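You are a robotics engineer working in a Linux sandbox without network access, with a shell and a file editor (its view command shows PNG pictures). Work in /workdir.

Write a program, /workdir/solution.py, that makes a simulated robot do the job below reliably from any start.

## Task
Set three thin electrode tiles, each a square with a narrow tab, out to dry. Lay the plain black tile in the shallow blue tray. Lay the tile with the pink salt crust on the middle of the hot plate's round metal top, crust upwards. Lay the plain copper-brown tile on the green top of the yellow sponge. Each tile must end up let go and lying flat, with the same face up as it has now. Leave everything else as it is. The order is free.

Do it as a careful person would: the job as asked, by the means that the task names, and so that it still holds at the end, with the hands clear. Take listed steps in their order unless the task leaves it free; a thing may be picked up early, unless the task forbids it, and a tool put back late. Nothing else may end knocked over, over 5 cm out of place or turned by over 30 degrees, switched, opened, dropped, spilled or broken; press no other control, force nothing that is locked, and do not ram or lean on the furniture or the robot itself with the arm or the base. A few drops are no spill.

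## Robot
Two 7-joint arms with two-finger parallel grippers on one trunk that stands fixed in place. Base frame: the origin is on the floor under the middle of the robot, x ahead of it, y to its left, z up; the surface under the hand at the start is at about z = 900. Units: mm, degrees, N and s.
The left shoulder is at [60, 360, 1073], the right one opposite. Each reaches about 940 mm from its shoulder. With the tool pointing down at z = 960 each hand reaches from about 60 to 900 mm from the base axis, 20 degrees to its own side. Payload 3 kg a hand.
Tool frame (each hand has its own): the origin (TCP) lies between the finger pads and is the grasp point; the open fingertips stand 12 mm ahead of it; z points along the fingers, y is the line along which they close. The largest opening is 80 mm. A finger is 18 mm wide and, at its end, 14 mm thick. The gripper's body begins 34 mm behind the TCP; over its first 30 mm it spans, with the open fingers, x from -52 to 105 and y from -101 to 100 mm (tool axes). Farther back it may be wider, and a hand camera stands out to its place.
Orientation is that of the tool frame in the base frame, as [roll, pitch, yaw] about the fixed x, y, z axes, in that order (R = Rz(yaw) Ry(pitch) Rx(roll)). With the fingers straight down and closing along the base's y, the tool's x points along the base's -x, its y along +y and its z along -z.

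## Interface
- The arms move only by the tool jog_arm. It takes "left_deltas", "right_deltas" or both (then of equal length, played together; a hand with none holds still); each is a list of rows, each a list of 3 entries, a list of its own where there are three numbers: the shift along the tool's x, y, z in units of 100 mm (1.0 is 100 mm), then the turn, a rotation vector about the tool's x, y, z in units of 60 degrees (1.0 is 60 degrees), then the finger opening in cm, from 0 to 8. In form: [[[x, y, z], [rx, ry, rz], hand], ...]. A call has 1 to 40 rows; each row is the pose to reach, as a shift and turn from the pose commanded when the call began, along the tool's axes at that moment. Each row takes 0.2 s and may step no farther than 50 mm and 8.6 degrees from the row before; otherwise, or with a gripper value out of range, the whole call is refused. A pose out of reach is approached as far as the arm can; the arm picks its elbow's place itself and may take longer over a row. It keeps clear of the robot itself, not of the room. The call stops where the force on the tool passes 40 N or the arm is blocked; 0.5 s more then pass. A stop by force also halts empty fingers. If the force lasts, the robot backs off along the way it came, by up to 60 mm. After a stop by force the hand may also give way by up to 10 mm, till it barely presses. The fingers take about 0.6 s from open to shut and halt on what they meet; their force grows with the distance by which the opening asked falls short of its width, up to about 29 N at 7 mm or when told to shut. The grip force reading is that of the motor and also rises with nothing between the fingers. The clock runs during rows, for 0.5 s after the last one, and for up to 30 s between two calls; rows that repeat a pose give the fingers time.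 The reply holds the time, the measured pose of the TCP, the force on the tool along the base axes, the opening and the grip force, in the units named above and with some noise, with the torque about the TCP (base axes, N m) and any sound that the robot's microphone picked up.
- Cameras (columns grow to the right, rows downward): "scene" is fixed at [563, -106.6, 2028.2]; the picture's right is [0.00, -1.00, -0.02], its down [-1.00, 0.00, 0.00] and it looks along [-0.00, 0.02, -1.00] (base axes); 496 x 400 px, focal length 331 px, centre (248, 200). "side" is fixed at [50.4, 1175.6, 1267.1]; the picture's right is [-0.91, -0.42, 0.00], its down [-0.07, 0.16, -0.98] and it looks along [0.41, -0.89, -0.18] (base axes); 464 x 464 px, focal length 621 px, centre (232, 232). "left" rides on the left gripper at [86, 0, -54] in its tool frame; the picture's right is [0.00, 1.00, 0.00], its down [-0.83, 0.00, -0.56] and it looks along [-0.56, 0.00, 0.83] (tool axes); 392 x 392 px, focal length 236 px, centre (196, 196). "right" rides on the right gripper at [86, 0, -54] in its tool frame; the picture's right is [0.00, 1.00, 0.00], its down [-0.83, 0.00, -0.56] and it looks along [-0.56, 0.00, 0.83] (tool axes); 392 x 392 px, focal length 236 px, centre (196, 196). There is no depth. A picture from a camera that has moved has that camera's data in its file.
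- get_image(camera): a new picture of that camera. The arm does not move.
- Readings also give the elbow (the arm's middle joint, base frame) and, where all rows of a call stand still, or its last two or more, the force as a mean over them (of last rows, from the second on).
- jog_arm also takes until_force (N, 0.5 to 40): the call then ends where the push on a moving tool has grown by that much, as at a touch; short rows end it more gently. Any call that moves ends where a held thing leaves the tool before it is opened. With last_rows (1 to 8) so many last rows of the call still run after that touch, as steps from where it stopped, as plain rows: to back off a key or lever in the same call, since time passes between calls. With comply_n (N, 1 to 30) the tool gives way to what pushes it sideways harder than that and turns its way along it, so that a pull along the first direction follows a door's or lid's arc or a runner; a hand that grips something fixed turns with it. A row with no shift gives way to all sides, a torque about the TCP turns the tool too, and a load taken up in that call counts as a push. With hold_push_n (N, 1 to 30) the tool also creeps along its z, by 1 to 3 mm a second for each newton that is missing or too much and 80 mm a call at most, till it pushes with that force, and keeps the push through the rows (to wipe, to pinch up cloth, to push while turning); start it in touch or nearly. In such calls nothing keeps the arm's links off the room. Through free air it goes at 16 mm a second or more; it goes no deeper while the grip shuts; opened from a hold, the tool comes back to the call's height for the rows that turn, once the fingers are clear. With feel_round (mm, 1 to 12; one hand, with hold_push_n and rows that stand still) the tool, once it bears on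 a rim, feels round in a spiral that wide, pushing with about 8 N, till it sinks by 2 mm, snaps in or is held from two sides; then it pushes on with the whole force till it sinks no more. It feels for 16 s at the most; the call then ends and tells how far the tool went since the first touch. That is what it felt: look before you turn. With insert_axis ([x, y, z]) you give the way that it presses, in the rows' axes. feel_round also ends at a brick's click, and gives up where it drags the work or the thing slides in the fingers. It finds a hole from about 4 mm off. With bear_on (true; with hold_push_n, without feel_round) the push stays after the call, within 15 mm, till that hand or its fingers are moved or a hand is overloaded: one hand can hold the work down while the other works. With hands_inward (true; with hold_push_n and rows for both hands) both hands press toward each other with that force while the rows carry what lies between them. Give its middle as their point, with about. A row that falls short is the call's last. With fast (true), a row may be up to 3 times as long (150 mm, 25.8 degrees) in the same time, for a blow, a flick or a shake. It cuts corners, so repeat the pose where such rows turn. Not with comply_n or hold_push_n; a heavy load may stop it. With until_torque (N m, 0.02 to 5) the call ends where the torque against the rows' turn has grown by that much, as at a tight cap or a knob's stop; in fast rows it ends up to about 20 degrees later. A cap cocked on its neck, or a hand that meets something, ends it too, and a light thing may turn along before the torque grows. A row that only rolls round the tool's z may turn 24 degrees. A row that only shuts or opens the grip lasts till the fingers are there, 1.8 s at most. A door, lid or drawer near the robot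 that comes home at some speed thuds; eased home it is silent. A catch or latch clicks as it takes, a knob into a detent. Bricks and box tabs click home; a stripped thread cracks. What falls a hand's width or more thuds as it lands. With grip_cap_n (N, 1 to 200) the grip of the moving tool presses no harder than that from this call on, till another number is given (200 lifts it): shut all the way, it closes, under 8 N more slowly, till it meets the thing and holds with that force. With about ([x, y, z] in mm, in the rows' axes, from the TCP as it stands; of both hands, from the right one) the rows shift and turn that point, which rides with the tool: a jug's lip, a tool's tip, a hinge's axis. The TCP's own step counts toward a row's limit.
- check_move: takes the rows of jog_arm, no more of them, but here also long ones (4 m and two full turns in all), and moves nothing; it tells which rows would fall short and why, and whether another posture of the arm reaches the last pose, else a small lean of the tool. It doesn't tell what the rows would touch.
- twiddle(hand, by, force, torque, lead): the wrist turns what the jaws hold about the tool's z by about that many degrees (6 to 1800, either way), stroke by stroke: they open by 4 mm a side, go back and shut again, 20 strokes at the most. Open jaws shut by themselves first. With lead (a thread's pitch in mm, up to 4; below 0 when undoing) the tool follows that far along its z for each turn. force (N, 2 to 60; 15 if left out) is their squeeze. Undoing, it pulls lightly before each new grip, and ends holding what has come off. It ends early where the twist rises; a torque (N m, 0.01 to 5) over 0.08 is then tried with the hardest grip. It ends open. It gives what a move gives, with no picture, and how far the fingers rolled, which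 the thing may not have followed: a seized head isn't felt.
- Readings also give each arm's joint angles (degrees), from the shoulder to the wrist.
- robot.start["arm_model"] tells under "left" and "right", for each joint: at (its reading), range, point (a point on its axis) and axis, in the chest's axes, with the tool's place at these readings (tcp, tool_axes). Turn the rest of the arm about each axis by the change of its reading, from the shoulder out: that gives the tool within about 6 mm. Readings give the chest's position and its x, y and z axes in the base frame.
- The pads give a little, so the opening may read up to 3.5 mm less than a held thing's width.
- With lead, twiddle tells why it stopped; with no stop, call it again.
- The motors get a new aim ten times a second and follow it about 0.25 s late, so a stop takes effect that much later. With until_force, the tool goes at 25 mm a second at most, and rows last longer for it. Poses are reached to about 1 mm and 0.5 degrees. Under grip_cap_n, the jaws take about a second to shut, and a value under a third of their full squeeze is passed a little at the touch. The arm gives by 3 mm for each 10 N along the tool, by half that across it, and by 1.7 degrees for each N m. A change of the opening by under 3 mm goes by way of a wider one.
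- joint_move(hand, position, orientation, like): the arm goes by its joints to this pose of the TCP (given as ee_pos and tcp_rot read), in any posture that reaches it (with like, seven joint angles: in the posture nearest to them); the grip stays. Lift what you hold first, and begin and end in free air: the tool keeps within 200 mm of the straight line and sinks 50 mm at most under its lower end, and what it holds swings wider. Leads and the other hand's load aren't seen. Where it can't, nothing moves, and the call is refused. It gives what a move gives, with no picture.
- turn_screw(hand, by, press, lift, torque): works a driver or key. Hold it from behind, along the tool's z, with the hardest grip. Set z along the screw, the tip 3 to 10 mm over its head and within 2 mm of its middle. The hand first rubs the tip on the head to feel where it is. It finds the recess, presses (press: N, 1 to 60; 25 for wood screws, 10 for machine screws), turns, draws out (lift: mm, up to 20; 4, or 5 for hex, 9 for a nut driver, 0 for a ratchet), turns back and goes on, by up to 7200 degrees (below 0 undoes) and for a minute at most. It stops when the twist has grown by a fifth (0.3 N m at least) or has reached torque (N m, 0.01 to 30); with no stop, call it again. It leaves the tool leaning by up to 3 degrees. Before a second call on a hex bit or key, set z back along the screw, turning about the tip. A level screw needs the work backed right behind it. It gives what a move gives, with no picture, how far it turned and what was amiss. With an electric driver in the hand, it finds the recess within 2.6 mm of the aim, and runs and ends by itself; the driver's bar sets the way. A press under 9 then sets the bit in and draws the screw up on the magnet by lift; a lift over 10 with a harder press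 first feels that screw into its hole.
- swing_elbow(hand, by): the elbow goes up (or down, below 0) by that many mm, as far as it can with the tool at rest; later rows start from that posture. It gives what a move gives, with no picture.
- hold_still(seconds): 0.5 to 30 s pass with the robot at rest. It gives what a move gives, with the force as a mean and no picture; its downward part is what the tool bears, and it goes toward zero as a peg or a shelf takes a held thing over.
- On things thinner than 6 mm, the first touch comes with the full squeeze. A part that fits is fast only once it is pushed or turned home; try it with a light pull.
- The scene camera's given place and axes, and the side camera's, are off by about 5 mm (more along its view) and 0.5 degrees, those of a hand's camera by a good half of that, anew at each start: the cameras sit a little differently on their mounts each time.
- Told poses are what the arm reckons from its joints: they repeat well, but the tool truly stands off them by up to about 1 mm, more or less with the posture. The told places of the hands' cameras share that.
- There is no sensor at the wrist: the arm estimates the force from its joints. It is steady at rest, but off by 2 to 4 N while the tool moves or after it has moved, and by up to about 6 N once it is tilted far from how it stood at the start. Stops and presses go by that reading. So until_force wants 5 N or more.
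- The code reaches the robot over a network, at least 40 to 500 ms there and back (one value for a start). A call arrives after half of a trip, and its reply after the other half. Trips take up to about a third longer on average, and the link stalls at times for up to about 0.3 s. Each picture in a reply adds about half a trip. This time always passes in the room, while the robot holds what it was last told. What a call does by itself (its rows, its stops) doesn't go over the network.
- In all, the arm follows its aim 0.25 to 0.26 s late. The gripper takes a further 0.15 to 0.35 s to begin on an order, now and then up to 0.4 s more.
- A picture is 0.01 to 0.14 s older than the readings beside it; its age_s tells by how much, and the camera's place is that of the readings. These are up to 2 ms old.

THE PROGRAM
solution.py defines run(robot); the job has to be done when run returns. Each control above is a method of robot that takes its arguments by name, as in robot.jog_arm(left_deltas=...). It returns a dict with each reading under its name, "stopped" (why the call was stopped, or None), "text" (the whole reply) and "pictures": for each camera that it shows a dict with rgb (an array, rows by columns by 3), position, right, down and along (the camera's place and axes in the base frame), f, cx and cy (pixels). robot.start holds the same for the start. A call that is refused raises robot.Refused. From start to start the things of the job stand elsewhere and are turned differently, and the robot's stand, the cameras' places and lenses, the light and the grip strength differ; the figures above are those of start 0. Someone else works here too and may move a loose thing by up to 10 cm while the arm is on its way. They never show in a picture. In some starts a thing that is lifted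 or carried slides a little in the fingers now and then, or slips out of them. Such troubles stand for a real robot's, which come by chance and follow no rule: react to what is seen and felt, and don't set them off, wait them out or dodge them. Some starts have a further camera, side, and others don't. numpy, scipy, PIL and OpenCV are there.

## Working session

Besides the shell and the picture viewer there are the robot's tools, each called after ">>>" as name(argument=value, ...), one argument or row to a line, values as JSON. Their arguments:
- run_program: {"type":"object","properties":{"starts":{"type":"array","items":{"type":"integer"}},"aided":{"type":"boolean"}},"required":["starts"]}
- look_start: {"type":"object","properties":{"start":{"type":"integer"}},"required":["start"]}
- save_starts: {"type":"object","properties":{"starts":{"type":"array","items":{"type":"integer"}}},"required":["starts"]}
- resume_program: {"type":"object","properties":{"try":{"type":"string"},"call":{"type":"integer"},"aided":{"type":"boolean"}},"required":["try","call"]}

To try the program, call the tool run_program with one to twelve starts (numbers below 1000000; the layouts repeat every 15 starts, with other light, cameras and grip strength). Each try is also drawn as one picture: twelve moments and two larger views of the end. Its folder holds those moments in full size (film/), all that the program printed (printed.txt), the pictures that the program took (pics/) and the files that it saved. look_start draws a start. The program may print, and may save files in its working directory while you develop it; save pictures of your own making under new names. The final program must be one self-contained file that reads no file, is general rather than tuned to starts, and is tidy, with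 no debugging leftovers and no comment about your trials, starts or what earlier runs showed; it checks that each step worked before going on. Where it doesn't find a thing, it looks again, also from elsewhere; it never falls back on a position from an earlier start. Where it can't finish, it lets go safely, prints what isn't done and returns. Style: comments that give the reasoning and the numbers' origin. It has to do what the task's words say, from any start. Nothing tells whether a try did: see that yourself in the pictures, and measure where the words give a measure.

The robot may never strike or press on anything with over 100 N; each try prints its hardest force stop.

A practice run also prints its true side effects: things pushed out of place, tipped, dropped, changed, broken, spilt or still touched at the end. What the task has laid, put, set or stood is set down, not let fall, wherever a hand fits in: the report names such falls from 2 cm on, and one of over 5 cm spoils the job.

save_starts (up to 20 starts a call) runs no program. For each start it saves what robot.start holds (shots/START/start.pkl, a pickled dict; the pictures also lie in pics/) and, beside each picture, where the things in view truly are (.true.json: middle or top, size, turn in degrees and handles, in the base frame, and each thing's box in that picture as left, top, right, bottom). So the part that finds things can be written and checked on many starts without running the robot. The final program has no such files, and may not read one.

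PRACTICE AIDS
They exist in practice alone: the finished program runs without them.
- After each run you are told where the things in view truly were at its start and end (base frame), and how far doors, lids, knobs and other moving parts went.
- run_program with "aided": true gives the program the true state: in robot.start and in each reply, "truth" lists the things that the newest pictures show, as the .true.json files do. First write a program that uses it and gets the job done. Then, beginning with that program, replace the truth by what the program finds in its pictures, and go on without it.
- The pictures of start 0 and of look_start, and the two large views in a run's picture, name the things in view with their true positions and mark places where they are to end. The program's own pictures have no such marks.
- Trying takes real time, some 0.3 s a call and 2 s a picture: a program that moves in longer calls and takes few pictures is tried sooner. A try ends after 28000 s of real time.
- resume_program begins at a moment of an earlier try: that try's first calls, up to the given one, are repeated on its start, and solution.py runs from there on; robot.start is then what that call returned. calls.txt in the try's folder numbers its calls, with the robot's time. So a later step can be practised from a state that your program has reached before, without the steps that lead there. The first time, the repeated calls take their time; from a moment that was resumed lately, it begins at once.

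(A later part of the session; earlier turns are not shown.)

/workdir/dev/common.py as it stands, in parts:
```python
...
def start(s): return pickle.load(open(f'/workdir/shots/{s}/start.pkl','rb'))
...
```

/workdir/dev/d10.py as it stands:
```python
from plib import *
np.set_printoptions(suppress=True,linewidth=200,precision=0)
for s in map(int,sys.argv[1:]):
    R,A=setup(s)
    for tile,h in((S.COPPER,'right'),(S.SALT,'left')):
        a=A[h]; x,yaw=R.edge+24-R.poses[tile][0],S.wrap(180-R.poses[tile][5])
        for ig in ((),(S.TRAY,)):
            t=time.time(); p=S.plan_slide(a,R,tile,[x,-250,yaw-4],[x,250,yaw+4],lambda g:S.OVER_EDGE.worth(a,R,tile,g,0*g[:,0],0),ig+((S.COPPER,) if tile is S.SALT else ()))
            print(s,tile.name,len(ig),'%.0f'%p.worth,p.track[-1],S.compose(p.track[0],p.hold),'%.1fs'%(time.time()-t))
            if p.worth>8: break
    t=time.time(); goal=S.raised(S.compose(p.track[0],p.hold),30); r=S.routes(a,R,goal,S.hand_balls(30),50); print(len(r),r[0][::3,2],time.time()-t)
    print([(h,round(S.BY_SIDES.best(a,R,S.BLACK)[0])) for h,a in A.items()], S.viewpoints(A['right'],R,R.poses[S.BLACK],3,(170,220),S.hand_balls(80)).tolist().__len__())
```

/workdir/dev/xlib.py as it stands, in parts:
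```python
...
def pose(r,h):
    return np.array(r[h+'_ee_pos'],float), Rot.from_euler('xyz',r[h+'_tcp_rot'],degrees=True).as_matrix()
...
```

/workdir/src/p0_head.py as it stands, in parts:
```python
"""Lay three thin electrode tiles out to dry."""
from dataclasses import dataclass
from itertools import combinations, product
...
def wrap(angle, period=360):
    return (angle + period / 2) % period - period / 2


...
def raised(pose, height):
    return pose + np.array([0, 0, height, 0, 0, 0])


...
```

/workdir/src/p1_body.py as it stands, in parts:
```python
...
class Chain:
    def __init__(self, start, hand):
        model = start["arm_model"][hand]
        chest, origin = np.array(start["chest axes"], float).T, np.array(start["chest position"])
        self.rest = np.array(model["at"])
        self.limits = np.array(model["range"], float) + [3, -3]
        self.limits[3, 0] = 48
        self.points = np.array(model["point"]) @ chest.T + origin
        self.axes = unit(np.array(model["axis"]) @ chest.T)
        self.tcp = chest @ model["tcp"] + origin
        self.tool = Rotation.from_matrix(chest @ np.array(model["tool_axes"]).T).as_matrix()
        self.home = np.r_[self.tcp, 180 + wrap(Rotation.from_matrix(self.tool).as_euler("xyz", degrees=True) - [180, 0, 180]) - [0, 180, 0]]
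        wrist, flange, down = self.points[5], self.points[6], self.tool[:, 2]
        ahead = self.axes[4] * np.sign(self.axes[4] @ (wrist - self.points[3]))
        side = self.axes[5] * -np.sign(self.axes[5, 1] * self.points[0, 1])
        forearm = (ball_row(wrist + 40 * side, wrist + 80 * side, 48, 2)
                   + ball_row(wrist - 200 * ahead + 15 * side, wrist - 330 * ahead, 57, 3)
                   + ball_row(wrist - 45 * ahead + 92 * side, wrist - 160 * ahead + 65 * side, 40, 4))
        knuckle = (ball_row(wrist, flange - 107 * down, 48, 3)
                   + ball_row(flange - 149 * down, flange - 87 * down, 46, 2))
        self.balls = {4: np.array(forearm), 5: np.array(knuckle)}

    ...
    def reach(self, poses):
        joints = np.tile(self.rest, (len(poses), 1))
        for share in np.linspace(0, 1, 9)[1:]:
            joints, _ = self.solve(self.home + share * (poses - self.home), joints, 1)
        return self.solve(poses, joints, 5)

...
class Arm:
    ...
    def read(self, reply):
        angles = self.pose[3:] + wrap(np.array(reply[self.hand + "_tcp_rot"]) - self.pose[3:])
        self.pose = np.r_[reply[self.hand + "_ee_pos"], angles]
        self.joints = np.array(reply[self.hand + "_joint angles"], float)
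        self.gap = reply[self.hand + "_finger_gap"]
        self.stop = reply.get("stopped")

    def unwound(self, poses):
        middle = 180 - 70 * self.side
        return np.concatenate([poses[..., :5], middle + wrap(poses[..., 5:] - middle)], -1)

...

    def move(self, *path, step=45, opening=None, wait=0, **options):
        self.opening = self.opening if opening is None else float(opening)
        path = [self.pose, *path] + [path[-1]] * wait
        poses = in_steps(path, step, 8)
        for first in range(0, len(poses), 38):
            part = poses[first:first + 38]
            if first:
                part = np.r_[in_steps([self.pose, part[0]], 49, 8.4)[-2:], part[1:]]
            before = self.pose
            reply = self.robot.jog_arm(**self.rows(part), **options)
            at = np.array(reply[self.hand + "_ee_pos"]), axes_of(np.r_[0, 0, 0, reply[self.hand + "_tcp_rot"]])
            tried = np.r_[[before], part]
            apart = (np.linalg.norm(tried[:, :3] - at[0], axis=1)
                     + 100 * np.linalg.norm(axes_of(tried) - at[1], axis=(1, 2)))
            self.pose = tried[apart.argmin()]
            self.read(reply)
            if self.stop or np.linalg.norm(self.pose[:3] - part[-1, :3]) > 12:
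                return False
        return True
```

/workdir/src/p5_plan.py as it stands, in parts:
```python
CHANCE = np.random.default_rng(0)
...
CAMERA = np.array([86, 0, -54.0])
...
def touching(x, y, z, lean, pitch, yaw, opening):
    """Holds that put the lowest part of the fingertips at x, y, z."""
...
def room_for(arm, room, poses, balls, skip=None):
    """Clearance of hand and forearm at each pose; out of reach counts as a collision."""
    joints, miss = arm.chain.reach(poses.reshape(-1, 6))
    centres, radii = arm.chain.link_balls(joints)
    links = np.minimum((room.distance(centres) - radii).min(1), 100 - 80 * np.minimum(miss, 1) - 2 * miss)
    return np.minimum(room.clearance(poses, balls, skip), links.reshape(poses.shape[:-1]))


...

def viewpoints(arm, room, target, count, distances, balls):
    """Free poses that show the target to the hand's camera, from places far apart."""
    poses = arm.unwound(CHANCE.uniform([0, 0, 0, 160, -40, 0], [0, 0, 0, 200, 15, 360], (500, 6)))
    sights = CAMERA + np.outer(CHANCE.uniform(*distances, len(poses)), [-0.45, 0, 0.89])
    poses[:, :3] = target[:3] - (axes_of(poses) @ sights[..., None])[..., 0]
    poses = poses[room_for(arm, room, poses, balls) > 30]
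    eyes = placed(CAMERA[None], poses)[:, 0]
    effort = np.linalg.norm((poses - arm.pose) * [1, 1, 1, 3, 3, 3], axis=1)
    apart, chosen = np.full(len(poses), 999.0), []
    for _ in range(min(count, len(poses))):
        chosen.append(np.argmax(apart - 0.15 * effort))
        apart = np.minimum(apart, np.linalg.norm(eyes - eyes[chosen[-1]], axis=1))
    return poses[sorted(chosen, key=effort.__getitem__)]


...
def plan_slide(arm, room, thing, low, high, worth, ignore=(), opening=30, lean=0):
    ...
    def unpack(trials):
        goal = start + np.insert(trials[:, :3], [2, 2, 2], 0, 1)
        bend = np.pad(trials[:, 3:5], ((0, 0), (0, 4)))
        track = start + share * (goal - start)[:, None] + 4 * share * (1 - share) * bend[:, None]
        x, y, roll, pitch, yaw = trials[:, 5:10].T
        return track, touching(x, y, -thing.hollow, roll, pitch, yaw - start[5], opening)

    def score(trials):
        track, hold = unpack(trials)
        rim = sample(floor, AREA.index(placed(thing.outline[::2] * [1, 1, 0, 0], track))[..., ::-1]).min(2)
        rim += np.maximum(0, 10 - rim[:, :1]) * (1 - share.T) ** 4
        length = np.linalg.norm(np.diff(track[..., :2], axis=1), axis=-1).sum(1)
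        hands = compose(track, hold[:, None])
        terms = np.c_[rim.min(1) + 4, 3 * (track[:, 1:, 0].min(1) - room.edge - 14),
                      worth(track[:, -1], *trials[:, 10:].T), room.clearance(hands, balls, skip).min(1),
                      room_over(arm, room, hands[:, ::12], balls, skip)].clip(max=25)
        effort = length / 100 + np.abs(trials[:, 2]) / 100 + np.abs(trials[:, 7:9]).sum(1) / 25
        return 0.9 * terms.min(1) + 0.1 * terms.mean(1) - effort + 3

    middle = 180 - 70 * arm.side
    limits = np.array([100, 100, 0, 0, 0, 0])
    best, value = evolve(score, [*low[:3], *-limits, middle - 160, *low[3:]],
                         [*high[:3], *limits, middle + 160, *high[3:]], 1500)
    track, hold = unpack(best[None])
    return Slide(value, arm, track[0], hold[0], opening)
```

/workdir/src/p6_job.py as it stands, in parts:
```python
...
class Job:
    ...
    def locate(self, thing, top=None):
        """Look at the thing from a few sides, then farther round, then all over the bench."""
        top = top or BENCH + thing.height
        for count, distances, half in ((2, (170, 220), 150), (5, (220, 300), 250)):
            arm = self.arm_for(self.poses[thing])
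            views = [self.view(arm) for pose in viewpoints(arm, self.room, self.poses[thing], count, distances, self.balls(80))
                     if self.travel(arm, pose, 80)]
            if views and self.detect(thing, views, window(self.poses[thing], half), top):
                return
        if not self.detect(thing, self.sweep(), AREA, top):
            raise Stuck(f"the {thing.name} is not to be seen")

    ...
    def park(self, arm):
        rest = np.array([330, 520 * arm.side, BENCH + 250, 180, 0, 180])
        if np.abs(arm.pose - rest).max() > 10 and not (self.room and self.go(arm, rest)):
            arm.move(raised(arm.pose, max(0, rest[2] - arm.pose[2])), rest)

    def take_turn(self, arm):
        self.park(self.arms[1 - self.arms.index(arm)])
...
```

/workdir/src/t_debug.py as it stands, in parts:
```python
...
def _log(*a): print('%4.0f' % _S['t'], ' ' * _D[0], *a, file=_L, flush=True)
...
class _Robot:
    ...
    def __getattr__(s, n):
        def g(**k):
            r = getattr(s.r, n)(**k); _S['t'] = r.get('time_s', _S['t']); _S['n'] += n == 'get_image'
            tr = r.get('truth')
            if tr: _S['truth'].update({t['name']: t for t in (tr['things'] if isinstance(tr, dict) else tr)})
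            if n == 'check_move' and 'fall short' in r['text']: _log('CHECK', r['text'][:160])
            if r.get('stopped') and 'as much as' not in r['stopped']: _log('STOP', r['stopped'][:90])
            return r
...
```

>>> run_program(
  starts=[2],
  aided=true,
)

```text
start 2: the program ran to its end; ended at 53 s after 49 calls; force stops 0; side effects: none; picture: runs/013_start2/film.png
truly, at the start (base frame, mm): graphite electrode middle [772.0, 45.0, 901.0], turned 92.0 degrees; parts tray middle [434.0, 264.0, 911.0], turned -116.0 degrees; salt-crusted titanium electrode middle [627.0, 137.0, 900.0], turned -98.0 degrees; hot plate top [680.0, 450.0, 980.0], turned -90.0 degrees; copper electrode middle [415.0, -92.0, 900.0], turned -23.0 degrees; sponge middle [409.0, -379.0, 916.0]; yellow screw cap middle [605.0, -125.0, 971.0], turned -90.0 degrees; red screw cap middle [600.0, -200.0, 971.0], turned -90.0 degrees; white screw cap middle [590.0, -258.0, 971.0], turned -90.0 degrees; yellow buffer jar middle [605.0, -125.0, 937.0], turned -90.0 degrees; red buffer jar middle [600.0, -200.0, 937.0], turned -90.0 degrees; heat knob middle [576.0, 410.0, 932.0], turned to 0.0 degrees (shut 0.0, open 270.0); meter probe middle [685.0, -274.0, 985.0], turned -90.0 degrees; thumb nut middle [595.0, -30.0, 933.0], turned -90.0 degrees; sample jar middle [590.0, -258.0, 937.0], turned -90.0 degrees; hot plate middle [673.0, 450.0, 940.0], turned -90.0 degrees
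truly, at the end (base frame, mm): graphite electrode middle [772.0, 45.0, 901.0], turned 92.0 degrees; parts tray middle [434.0, 264.0, 911.0], turned -116.0 degrees; salt-crusted titanium electrode middle [627.0, 137.0, 900.0], turned -98.0 degrees; hot plate top [680.0, 450.0, 980.0], turned -90.0 degrees; copper electrode middle [415.0, -92.0, 900.0], turned -23.0 degrees; sponge middle [409.0, -379.0, 916.0]; thumb nut middle [675.0, -30.0, 933.0], turned -90.0 degrees; large beaker middle [870.0, -90.0, 947.0], turned -90.0 degrees; thumb nut middle [675.0, 50.0, 933.0], turned -90.0 degrees; cell window frame middle [635.0, 10.0, 924.0], turned -90.0 degrees; stained titanium electrode middle [616.0, 10.0, 922.0], turned -90.0 degrees; blue bottle cap middle [860.0, 150.0, 1040.0], turned -175.0 degrees; yellow screw cap middle [605.0, -125.0, 971.0], turned -90.0 degrees; dial middle [800.0, -195.0, 948.0], turned to 0.0 degrees (shut 0.0, open 355.0); small beaker middle [910.0, 20.0, 938.0], turned -90.0 degrees; spare cell block middle [635.0, 10.0, 919.0], turned -90.0 degrees
truly, parts that move: heat knob turns from 0 (shut) to 270 (open) degrees: 0 at the start, 0 to 0 on the way, 0 at the end; bath time knob turns from 0 (shut) to 270 (open) degrees: 0 at the start, 0 to 0 on the way, 0 at the end; meter power key slides from 0 (shut) to 2 (open) mm: -0 at the start, -0 to -0 on the way, -0 at the end; dial turns from 0 (shut) to 355 (open) degrees: 0 at the start, 0 to 0 on the way, 0 at the end
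```

```bash
cat /workdir/runs/013_start2/log.txt | cut -c1-260
```

```text
[400. -50. 980. 180.   0. 180.] True [-0. -0.  0. -0.  0. -0.] [ 26.  -8.  16. 142.   3.  46.  40.] None every row is in reach
[230. -50. 960. 180.   0. 180.] True [ 0. -1.  0. -0.  0.  0.] [ 39. -26.  25. 162.  16.  44.  50.] None every row is in reach
[170. -50. 960. 180.   0. 180.] True [-0.  0. -0.  0.  0. -0.] [ 45. -32.  29. 165.  21.  46.  56.] None every row is in reach
[ 170. -150.  960.  180.    0.  180.] True [ 1.  1. -0.  0.  0.  0.] [  8. -95.  64. 174.  65.  97.  13.] None every row is in reach
[ 230. -200.  960.  180.    0.  180.] True [ 0.  1.  1.  0. -0.  0.] [-13. -99.  65. 174.  66. 102.  -8.] None every row is in reach
[ 170. -250.  960.  180.    0.  180.] False [60. 51.  1.  0. -0.  0.] [-13. -99.  65. 174.  66. 102.  -8.] None right hand would fall short: row 1 (row 1: joint 2, 4 at its end (1 is at the shoulder); short by 80.0 mm and 0.0 degrees; no clear posture reaches 
[ 230. -300.  960.  180.    0.  180.] False [ 1. 99.  1.  0. -0.  0.] [-14. -98.  65. 174.  65. 101.  -8.] None right hand would fall short: row 1 (row 1: joint 2, 4 at its end (1 is at the shoulder); short by 99.0 mm and 0.0 degrees; no clear posture reaches 
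[ 300. -300.  960.  180.    0.  180.] True [-0. -0. -0. -0. -0. -0.] [-39. -86.  62. 173.  62.  90. -33.] None every row is in reach
[300. -50. 960. 180.   0. 180.] True [-1. -0.  0.  0.  0.  0.] [-28. -77.  75. 149.  71.  86.   2.] None every row is in reach
[300. -50. 960. 180.   0. 360.] True [ 0. -0.  0.  0.  0. -0.] [ -18.  -49.   72.  151.   54.   63. -167.] None right hand would fall short: row 4 (row 4: the arm would meet the robot's body; short by 0.0 mm and 64.0 degrees; another posture of the arm reaches
[230. -50. 960. 180.   0. 360.] True [ 0. -1. -1. -0. -0.  0.] [  -4.  -56.   68.  157.   57.   67. -161.] None every row is in reach
[170. -50. 960. 180.   0. 360.] True [-0.  1.  1.  0. -0. -0.] [   8.  -62.   66.  161.   59.   71. -153.] None every row is in reach
[170.  50. 960. 180.   0. 360.] True [-0.  0.  0.  0.  0.  0.] [  -5.  -56.   78.  144.   60.   69. -148.] None every row is in reach
[ 170. -150.  960.  180.    0.  360.] True [-0. -0.  0. -0. -0. -0.] [   7.  -96.   64.  174.   65.   98. -167.] None every row is in reach
[ 230. -200.  960.  180.    0.  360.] True [1. 0. 0. 0. 0. 0.] [ -13.  -99.   65.  174.   66.  101. -188.] None every row is in reach
[ 170. -250.  960.  180.    0.  360.] False [61. 51.  0.  0.  0.  0.] [ -13.  -99.   65.  174.   66.  101. -187.] None right hand would fall short: row 1 (row 1: joint 2, 4 at its end (1 is at the shoulder); short by 80.0 mm and 0.0 degrees; no clear posture r
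[ 230. -300.  960.  180.    0.  360.] False [ 1. 99.  1.  0.  0.  0.] [ -13.  -99.   65.  174.   66.  101. -188.] None right hand would fall short: row 1 (row 1: joint 2, 4 at its end (1 is at the shoulder); short by 99.0 mm and 0.0 degrees; no clear posture r
[ 300. -300.  960.  180.    0.  360.] True [ 0. -1.  0. -0.  0. -0.] [ -35.  -78.   59.  174.   57.   82. -209.] None every row is in reach
[ 500. -100. 1080.  180.    0.  180.] True [-0.  0. -0.  0. -0.  0.] [-74. -82.  66. 118.  71. 107. -17.] None every row is in reach
[ 700.  -30. 1080.  180.    0.  180.] True [ 0. -1.  1.  0. -0. -0.] [-112.  -74.   80.   66.   79.  105.    0.] None every row is in reach
[ 760.  -30. 1080.  180.    0.  180.] True [0. 0. 1. 0. 0. 0.] [-138.  -73.   88.   27.   84.  106.   14.] None every row is in reach
[ 780.  -30. 1080.  180.    0.  180.] False [-20.  -0.  -0.   0.   0.   0.] [-139.  -73.   88.   24.   84.  106.   15.] None right hand would fall short: row 1 (row 1: the arm is stretched; short by 20.0 mm and 0.0 degrees; no clear posture reaches the last po
[ 800.  -30. 1080.  180.    0.  180.] False [-40.   0.   1.  -0.   0.   0.] [-142.  -72.   94.   21.   80.  106.   16.] None right hand would fall short: row 1 (row 1: the arm is stretched; short by 39.0 mm and 1.0 degrees; no clear posture reaches the last po
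[ 820.  -30. 1080.  180.    0.  180.] False [-59.  -1.   1.  -0.   0.   0.] [-141.  -72.   93.   22.   80.  105.   16.] None right hand would fall short: row 1 (row 1: the arm is stretched; short by 59.0 mm and 0.0 degrees; no clear posture reaches the last po
```

```bash
cd /workdir/src; python - <<'E'
s=open('p1_body.py').read()
s=s.replace("        self.limits[3, 0] = 48\n","        self.limits[3] = 42, 168\n        self.limits[1, 0] = -60\n")
open('p1_body.py','w').write(s)
s=open('p5_plan.py').read()
s=s.replace("def viewpoints(arm, room, target, count, distances, balls):","def viewpoints(arm, room, target, count, distance, balls):")
s=s.replace("""    poses = arm.unwound(CHANCE.uniform([0, 0, 0, 160, -40, 0], [0, 0, 0, 200, 15, 360], (500, 6)))
    sights = CAMERA + np.outer(CHANCE.uniform(*distances, len(poses)), [-0.45, 0, 0.89])
""","""    poses = arm.unwound(CHANCE.uniform([0, 0, 0, 155, -45, 0], [0, 0, 0, 205, 25, 360], (2500, 6)))
    farther = 220 * CHANCE.random(len(poses)) ** 2
    sights = CAMERA + np.outer(distance + farther, [-0.45, 0, 0.89])
""").replace("""    poses = poses[room_for(arm, room, poses, balls) > 30]
""","""    free = (room_for(arm, room, poses, balls) > 30) & (poses[:, 2] > target[2] + 60)
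    poses, farther = poses[free], farther[free]
""").replace("np.argmax(apart - 0.15 * effort)","np.argmax(apart - 0.15 * effort - 0.8 * farther)")
s=s.replace("""        bend = np.pad(trials[:, 3:5], ((0, 0), (0, 4)))
        track = start + share * (goal - start)[:, None] + 4 * share * (1 - share) * bend[:, None]
        x, y, roll, pitch, yaw = trials[:, 5:10].T
        return track, touching(x, y, -thing.hollow, roll, pitch, yaw - start[5], opening)
""","""        track = start + share * (goal - start)[:, None]
        track[..., :2] += 6.75 * share * (1 - share) * (np.c_[1 - share, share] @ trials[:, 3:7].reshape(-1, 2, 2))
        return track, touching(0, 0, -thing.hollow, 0, 0, trials[:, 7] - start[5], opening)
""").replace("*trials[:, 10:].T","*trials[:, 8:].T").replace(" + np.abs(trials[:, 7:9]).sum(1) / 25","").replace("limits = np.array([100, 100, 0, 0, 0, 0])","limits = np.full(4, 80)")
open('p5_plan.py','w').write(s)
s=open('p6_job.py').read()
s=s.replace("((2, (170, 220), 150), (5, (220, 300), 250))","((2, 180, 150), (5, 240, 250))").replace("distances","distance")
s=s.replace("""            arm.move(raised(arm.pose, max(0, rest[2] - arm.pose[2])), rest)
""","""            arm.move(raised(arm.pose, max(0, rest[2] - arm.pose[2])), rest)
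        arm.straighten()
""")
open('p6_job.py','w').write(s)
s=open('p1_body.py').read()
s=s.replace('''    def move(self''','''    def straighten(self):
        usual = self.chain.reach(self.pose[None])[0][0]
        if np.abs(usual - self.joints).max() > 15:
            with suppress(self.robot.Refused):
                self.read(self.robot.joint_move(hand=self.hand, position=self.pose[:3].tolist(),
                                                orientation=wrap(self.pose[3:]).tolist(), like=usual.tolist()))

    def move(self''')
open('p1_body.py','w').write(s)
s=open('p0_head.py').read()
s=s.replace("from dataclasses","from contextlib import suppress\nfrom dataclasses")
open('p0_head.py','w').write(s)
s=open('t_debug.py').read()
s=s.replace("            if r.get('stopped') and","            if n == 'joint_move': _log('JOINT', k['hand'], np.round(k['like']), r[k['hand'] + '_joint angles'])\n            if r.get('stopped') and")
open('t_debug.py','w').write(s)
E
cat > ../build.sh <<'E'
#!/bin/bash
cd /workdir/src; cat p*.py t_debug.py $1 > ../solution.py; python -m py_compile ../solution.py
E
chmod +x ../build.sh; ../build.sh; cd ../dev; sed -i 's/3,(170,220)/3,180/' d10.py; python d10.py 14 7 | grep -v '^24'
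```

```text
14 copper tile 0 25 [ 228.  -45.  901.    0.    0. -176.] [370. -45. 913. 180.   0. 410.] 3.1s
14 salt tile 0 8 [ 228.   42.  901.    0.    0. -184.] [545. 184. 913. 180.   0. 122.] 3.1s
14 salt tile 1 21 [ 228.   47.  901.    0.    0. -182.] [545. 184. 913. 180.   0.  92.] 2.9s
[('left', -11), ('right', -300)] 3
7 copper tile 0 26 [ 328. -102.  901.    0.    0. -184.] [520.   0. 913. 180.   0. 159.] 3.0s
7 salt tile 0 18 [ 328.  -63.  901.    0.    0. -179.] [645. 134. 913. 180.   0. 126.] 3.0s
[('left', 10), ('right', 10)] 3
```

>>> run_program(
  starts=[17,20,23],
  aided=true,
)

```text
start 17: the program ran to its end; ended at 932 s after 620 calls; force stops 0; side effects: none; picture: runs/014_start17/film.png
truly, at the start (base frame, mm): graphite electrode middle [772.0, 45.0, 901.0], turned 92.0 degrees; parts tray middle [434.0, 264.0, 911.0], turned -116.0 degrees; salt-crusted titanium electrode middle [627.0, 137.0, 900.0], turned -98.0 degrees; hot plate top [680.0, 450.0, 980.0], turned -90.0 degrees; copper electrode middle [415.0, -92.0, 900.0], turned -23.0 degrees; sponge middle [409.0, -379.0, 916.0]; yellow screw cap middle [605.0, -125.0, 971.0], turned -90.0 degrees; red screw cap middle [600.0, -200.0, 971.0], turned -90.0 degrees; white screw cap middle [590.0, -258.0, 971.0], turned -90.0 degrees; yellow buffer jar middle [605.0, -125.0, 937.0], turned -90.0 degrees; red buffer jar middle [600.0, -200.0, 937.0], turned -90.0 degrees; sample jar middle [590.0, -258.0, 937.0], turned -90.0 degrees; thumb nut middle [595.0, -30.0, 933.0], turned -90.0 degrees; meter probe middle [685.0, -274.0, 985.0], turned -90.0 degrees; tube fitting middle [635.0, -40.0, 912.0], turned -90.0 degrees; thumb nut middle [675.0,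 -30.0, 933.0], turned -90.0 degrees
truly, at the end (base frame, mm): graphite electrode middle [772.0, 45.0, 901.0], turned 92.0 degrees; parts tray middle [434.0, 264.0, 911.0], turned -116.0 degrees; salt-crusted titanium electrode middle [674.0, 449.0, 980.0], turned -91.0 degrees; hot plate top [680.0, 450.0, 980.0], turned -90.0 degrees; copper electrode middle [311.0, -104.0, 900.0], turned -85.0 degrees; sponge middle [409.0, -379.0, 916.0]; green test lead middle [536.0, -717.0, 1095.0]; green banana plug middle [627.0, -552.0, 1025.0], turned -90.0 degrees; bath time knob middle [566.0, 625.0, 926.0], turned to 0.0 degrees (shut 0.0, open 270.0); current knob middle [591.0, -580.0, 936.0], turned to 0.0 degrees (shut 0.0, open 270.0); yellow banana plug middle [645.0, -590.0, 1025.0], turned -90.0 degrees; supply power switch middle [597.0, -488.0, 935.0], turned to -12.0 degrees (shut -12.0, open 12.0); output key middle [600.0, -524.0, 936.0], slid to -0.0 (shut 0.0, open 2.0); stirring rod middle [572.0, 530.0, 903.0], turned -90.0 degrees; heat knob middle [576.0, 410.0, 932.0], turned to 0.0 degrees (shut 0.0, open 270.0); current supply middle [686.0, -540.0, 958.0], turned -90.0 degrees
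truly, parts that move: heat knob turns from 0 (shut) to 270 (open) degrees: 0 at the start, 0 to 0 on the way, 0 at the end; bench scale tare button slides from 0 (shut) to 2 (open) mm: -0 at the start, -0 to -0 on the way, -0 at the end; current knob turns from 0 (shut) to 270 (open) degrees: 0 at the start, 0 to 0 on the way, 0 at the end; bath time knob turns from 0 (shut) to 270 (open) degrees: 0 at the start, 0 to 0 on the way, 0 at the end; calibration key slides from 0 (shut) to 2 (open) mm: -0 at the start, -0 to -0 on the way, -0 at the end; bath start key slides from 0 (shut) to 2 (open) mm: -0 at the start, -0 to -0 on the way, -0 at the end; meter power key slides from 0 (shut) to 2 (open) mm: -0 at the start, -0 to -0 on the way, -0 at the end; supply power switch turns from -12 (shut) to 12 (open) degrees: -12 at the start, -12 to -12 on the way, -12 at the end

start 20: the program ran to its end; ended at 875 s after 645 calls; force stops 0; side effects: none; picture: runs/014_start20/film.png
truly, at the start (base frame, mm): graphite electrode middle [798.0, -72.0, 901.0], turned -163.0 degrees; parts tray middle [492.0, 287.0, 911.0], turned -173.0 degrees; salt-crusted titanium electrode middle [677.0, 87.0, 900.0], turned -98.0 degrees; hot plate top [730.0, 400.0, 980.0], turned -90.0 degrees; copper electrode middle [422.0, -5.0, 900.0], turned -103.0 degrees; sponge middle [467.0, -444.0, 916.0]; heat knob middle [626.0, 360.0, 932.0], turned to 0.0 degrees (shut 0.0, open 270.0); hot plate middle [723.0, 400.0, 940.0], turned -90.0 degrees; yellow screw cap middle [655.0, -175.0, 971.0], turned -90.0 degrees; red screw cap middle [650.0, -250.0, 971.0], turned -90.0 degrees; stirring rod middle [622.0, 480.0, 903.0], turned -90.0 degrees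; yellow buffer jar middle [655.0, -175.0, 937.0], turned -90.0 degrees; bench scale tare button middle [661.0, 176.0, 919.0], slid to -0.0 (shut 0.0, open 2.0); white screw cap middle [640.0, -308.0, 971.0], turned -90.0 degrees; meter probe middle [735.0, -324.0, 985.0], turned -90.0 degrees; thumb nut middle [645.0, -80.0, 933.0], turned -90.0 degrees
truly, at the end (base frame, mm): graphite electrode middle [798.0, -72.0, 901.0], turned -163.0 degrees; parts tray middle [492.0, 287.0, 911.0], turned -173.0 degrees; salt-crusted titanium electrode middle [364.0, 135.0, 900.0], turned -96.0 degrees; hot plate top [730.0, 400.0, 980.0], turned -90.0 degrees; copper electrode middle [359.0, -160.0, 900.0], turned -95.0 degrees; sponge middle [467.0, -444.0, 916.0]; green test lead middle [586.0, -767.0, 1095.0]; bath time knob middle [616.0, 575.0, 926.0], turned to 0.0 degrees (shut 0.0, open 270.0); green banana plug middle [677.0, -602.0, 1025.0], turned -90.0 degrees; counter zero key middle [650.0, -642.0, 983.0], slid to -0.0 (shut 0.0, open 2.0); supply power switch middle [647.0, -538.0, 935.0], turned to -12.0 degrees (shut -12.0, open 12.0); stirring rod middle [622.0, 480.0, 903.0], turned -90.0 degrees; output key middle [650.0, -574.0, 936.0], slid to -0.0 (shut 0.0, open 2.0); current knob middle [641.0, -630.0, 936.0], turned to 0.0 degrees (shut 0.0, open 270.0); heat knob middle [626.0, 360.0, 932.0], turned to 0.0 degrees (shut 0.0, open 270.0); yellow banana plug middle [695.0, -640.0, 1025.0], turned -90.0 degrees
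truly, parts that move: heat knob turns from 0 (shut) to 270 (open) degrees: 0 at the start, 0 to 0 on the way, 0 at the end; bench scale tare button slides from 0 (shut) to 2 (open) mm: -0 at the start, -0 to -0 on the way, -0 at the end; bath time knob turns from 0 (shut) to 270 (open) degrees: 0 at the start, 0 to 0 on the way, 0 at the end; top bench drawers bench drawer slides from 0 (shut) to 475 (open) mm: 0 at the start, 0 to 0 on the way, 0 at the end; current knob turns from 0 (shut) to 270 (open) degrees: 0 at the start, 0 to 0 on the way, 0 at the end; calibration key slides from 0 (shut) to 2 (open) mm: -0 at the start, -0 to -0 on the way, -0 at the end; meter power key slides from 0 (shut) to 2 (open) mm: -0 at the start, -0 to -0 on the way, -0 at the end; bath start key slides from 0 (shut) to 2 (open) mm: -0 at the start, -0 to -0 on the way, -0 at the end

start 23: the program ran to its end; ended at 463 s after 345 calls; force stops 0; side effects: none; picture: runs/014_start23/film.png
truly, at the start (base frame, mm): graphite electrode middle [733.0, -72.0, 901.0], turned -101.0 degrees; parts tray middle [453.0, 4.0, 911.0], turned -177.0 degrees; salt-crusted titanium electrode middle [577.0, 37.0, 900.0], turned -98.0 degrees; hot plate top [630.0, 350.0, 980.0], turned -90.0 degrees; copper electrode middle [415.0, -180.0, 900.0], turned 29.0 degrees; sponge middle [446.0, -449.0, 916.0]; yellow screw cap middle [555.0, -225.0, 971.0], turned -90.0 degrees; red screw cap middle [550.0, -300.0, 971.0], turned -90.0 degrees; yellow buffer jar middle [555.0, -225.0, 937.0], turned -90.0 degrees; thumb nut middle [545.0, -130.0, 933.0], turned -90.0 degrees; white screw cap middle [540.0, -358.0, 971.0], turned -90.0 degrees; bench scale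 middle [635.0, 175.0, 909.0], turned -90.0 degrees; red buffer jar middle [550.0, -300.0, 937.0], turned -90.0 degrees; bench scale tare button middle [561.0, 126.0, 919.0], slid to -0.0 (shut 0.0, open 2.0); blue bottle cap middle [810.0, 50.0, 1040.0], turned -175.0 degrees; tube fitting middle [585.0, -140.0, 912.0], turned -90.0 degrees
truly, at the end (base frame, mm): graphite electrode middle [733.0, -72.0, 901.0], turned -101.0 degrees; parts tray middle [455.0, 3.0, 911.0], turned -176.0 degrees; salt-crusted titanium electrode middle [591.0, 348.0, 980.0], turned -89.0 degrees; hot plate top [630.0, 350.0, 980.0], turned -90.0 degrees; copper electrode middle [260.0, -70.0, 900.0], turned -83.0 degrees; sponge middle [446.0, -449.0, 916.0]; bath time knob middle [516.0, 525.0, 926.0], turned to 0.0 degrees (shut 0.0, open 270.0); green banana plug middle [577.0, -652.0, 1025.0], turned -90.0 degrees; supply power switch middle [547.0, -588.0, 935.0], turned to -12.0 degrees (shut -12.0, open 12.0); white screw cap middle [540.0, -358.0, 971.0], turned -90.0 degrees; output key middle [550.0, -624.0, 936.0], slid to -0.0 (shut 0.0, open 2.0); counter zero key middle [550.0, -692.0, 983.0], slid to -0.0 (shut 0.0, open 2.0); stirring rod middle [522.0, 430.0, 903.0], turned -90.0 degrees; yellow banana plug middle [595.0, -690.0, 1025.0], turned -90.0 degrees; current knob middle [541.0, -680.0, 936.0], turned to 0.0 degrees (shut 0.0, open 270.0); green test lead middle [486.0, -817.0, 1095.0]
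truly, parts that move: bench scale tare button slides from 0 (shut) to 2 (open) mm: -0 at the start, -0 to -0 on the way, -0 at the end; heat knob turns from 0 (shut) to 270 (open) degrees: 0 at the start, 0 to 0 on the way, 0 at the end; bath time knob turns from 0 (shut) to 270 (open) degrees: 0 at the start, 0 to 0 on the way, 0 at the end; current knob turns from 0 (shut) to 270 (open) degrees: 0 at the start, 0 to 0 on the way, 0 at the end; meter power key slides from 0 (shut) to 2 (open) mm: -0 at the start, -0 to -0 on the way, -0 at the end; bath start key slides from 0 (shut) to 2 (open) mm: -0 at the start, -0 to -0 on the way, -0 at the end; supply power switch turns from -12 (shut) to 12 (open) degrees: -12 at the start, -12 to -12 on the way, -12 at the end; calibration key slides from 0 (shut) to 2 (open) mm: -0 at the start, -0 to -0 on the way, -0 at the end
```

```bash
cd /workdir/runs; cat 014_start*/printed.txt; head -75 014_start17/log.txt | cut -c1-150
```

```text
   0  survey 
 112   search black 903.00 = (0.80643994,[754 44 903 0 0 0]) 
 112   refine black 40 #40 [755 44 903 0 0 2] 0.97 err 1.0 -0.6 0.4 z901.0
 112   search salt 901.00 = (0.6450959,[646 134 901 0 0 172]) 
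 112   refine salt 40 #40 [646 135 901 0 0 172] 0.79 err 0.6 0.3 0.1 z900.0
 112   search copper 901.00 = (0.8030671,[422 -76 901 0 0 248]) 
 112   refine copper 40 #40 [422 -75 901 0 0 247] 0.97 err -0.1 -0.4 0.4 z900.0
 112   search blue 922.00 = (0.85287464,[436 264 922 0 0 64]) 
 112   refine blue 40 #40 [436 263 922 0 0 64] 0.99 err 1.7 -0.5 -0.2 z911.0
 112   search sponge 932.00 = (0.79087293,[408 -380 932 0 0 28]) 
 112   refine sponge 40 #40 [409 -379 932 0 0 29] 0.97 err -0.1 -0.4 28.8 z916.0
 112   search hot 980.00 = (0.69736814,[680 448 980 0 0 0]) 
 112   refine hot 40 #40 [680 449 980 0 0 -5] 0.84 
 112  fetch copper
 112   bring_to_edge copper r
 112    plan_slide l copper () = slide(l 26 to [330 -75 901 0 0 184] hold [-0 0 12 180 0 -163]) 
 112    plan_slide r copper () = slide(r 26 to [330 -75 901 0 0 184] hold [0 -0 12 180 0 13]) 
 112    slide copper slide(r 26 to [330 -75 901 0 0 184] hold [0 -0 12 180 0 13])
 148     go r [422 -75 943 180 0 260] = True q4 144
 148     refine copper 1 #41 [422 -75 901 0 0 248] 1.00 err -0.3 -0.2 0.6 z900.0
 152     lower r [422 -75 913 180 0 260] 5 = 0.50 touch
 154     refine copper 1 #42 [384 -74 901 0 0 227] 1.00 err -0.1 -0.8 -0.2 z900.0
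 157     refine copper 1 #43 [352 -76 901 0 0 206] 0.95 err 0.1 -1.0 -0.3 z900.0
 159     refine copper 1 #44 [330 -76 901 0 0 185] 1.00 err 0.0 -0.3 0.0 z900.0
 161     refine copper 1 #45 [330 -77 901 0 0 185] 1.00 err -0.6 -0.2 -0.2 z900.0
 161    best grip10/6 r copper = (25.00,[56 0 5 180 0 180]) 
 161   best grip10/6 r copper = (25.00,[56 0 5 180 0 180]) 
 161   pick r copper grip10/6 [56 0 5 180 0 180]
 171    go r [274 -81 936 180 0 365] = True q4 164
 171    refine copper 1 #46 [330 -76 901 0 0 185] 1.00 err -0.6 0.2 0.0 z900.0
 175    lower r [274 -81 906 180 0 365] 0 = -0.20 None
 181    holding r grip10/6 = True 9.0
 181   = True 
 181   lay r grip10/6
 187    go r [450 -357 958 180 0 208] = True q4 156
 187    holding r grip10/6 = True 9.0
 187    refine copper 1 #47 [400 -383 951 0 0 28] 0.67 err -1.3 1.4 -1.5 z948.0
 187    refine sponge 1 #48 [409 -379 932 0 0 29] 0.00 err -0.1 -0.4 28.8 z916.0
 189    go r [451 -357 958 180 1 210] = True q4 156
 189    holding r grip10/6 = True 9.0
 189    refine copper 1 #49 [399 -385 954 0 0 28] 0.56 err -2.6 0.3 -2.0 z951.0
 191    go r [451 -357 958 180 1 210] = True q4 156
 191    holding r grip10/6 = True 9.0
 191    refine copper 1 #50 [399 -385 953 0 0 28] 0.57 err -1.6 0.4 -1.7 z949.0
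 192    go r [451 -357 958 180 1 210] = True q4 156
 192    holding r grip10/6 = True 9.0
 192    refine copper 1 #51 [400 -383 953 0 0 28] 0.63 err -2.1 0.8 -2.3 z950.0
 192    refine sponge 1 #52 [409 -379 932 0 0 29] 0.00 err -0.1 -0.4 28.8 z916.0
 192    set_aside r grip10/6
 199     go r [444 -279 922 180 1 121] = True q4 158
 199     holding r grip10/6 = True 9.0
 203     lower r [444 -279 906 180 1 121] 1 = 7.10 touch
 203     release r grip10/6
 206     locate copper
 210      go r [439 -232 1005 189 -6 125] = True q4 143
 216      go r [408 -284 1002 161 23 219] = True q4 164
 216      search copper 901.00 = (0.76720506,[414 -233 901 0 0 300]) 
 216      refine copper 2 #54 [415 -232 901 0 0 301] 0.97 err -0.5 -0.7 -0.1 z900.0
 216  fetch copper
 216   bring_to_edge copper r
 216    plan_slide l copper () = slide(l 25 to [330 -104 901 0 0 184] hold [-0 0 12 180 0 -175]) 
 216    plan_slide r copper () = slide(r 25 to [330 -104 901 0 0 184] hold [0 -0 12 180 0 7]) 
 216    slide copper slide(r 25 to [330 -104 901 0 0 184] hold [0 -0 12 180 0 7])
 229     go r [415 -232 943 180 0 308] = True q4 158
 229     refine copper 1 #55 [415 -231 901 0 0 301] 1.00 err -0.6 -0.3 -0.1 z900.0
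 233     lower r [415 -231 913 180 0 308] 5 = 0.60 touch
 235     refine copper 1 #56 [378 -174 901 0 0 262] 1.00 err -0.3 -0.7 0.3 z900.0
 238     refine copper 1 #57 [363 -156 901 0 0 225] 0.96 err -0.3 -0.8 0.6 z900.0
 240     refine copper 1 #58 [329 -106 901 0 0 186] 1.00 err -0.2 -0.8 -0.2 z900.0
 242     refine copper 1 #59 [328 -106 901 0 0 186] 1.00 err -0.2 -1.0 -0.4 z900.0
 242    best grip10/6 r copper = (1.85,[56 0 5 180 0 180]) 
 242    plan_slide l copper () = slide(l 28 to [330 -104 901 0 0 184] hold [-0 -0 12 180 0 -54]) 
 242    plan_slide r copper () = slide(r 28 to [330 -103 901 0 0 184] hold [0 0 12 180 0 104]) 
 242    slide copper slide(r 28 to [330 -103 901 0 0 184] hold [0 0 12 180 0 104])
 254     go r [328 -106 943 180 0 290] = True q4 160
```

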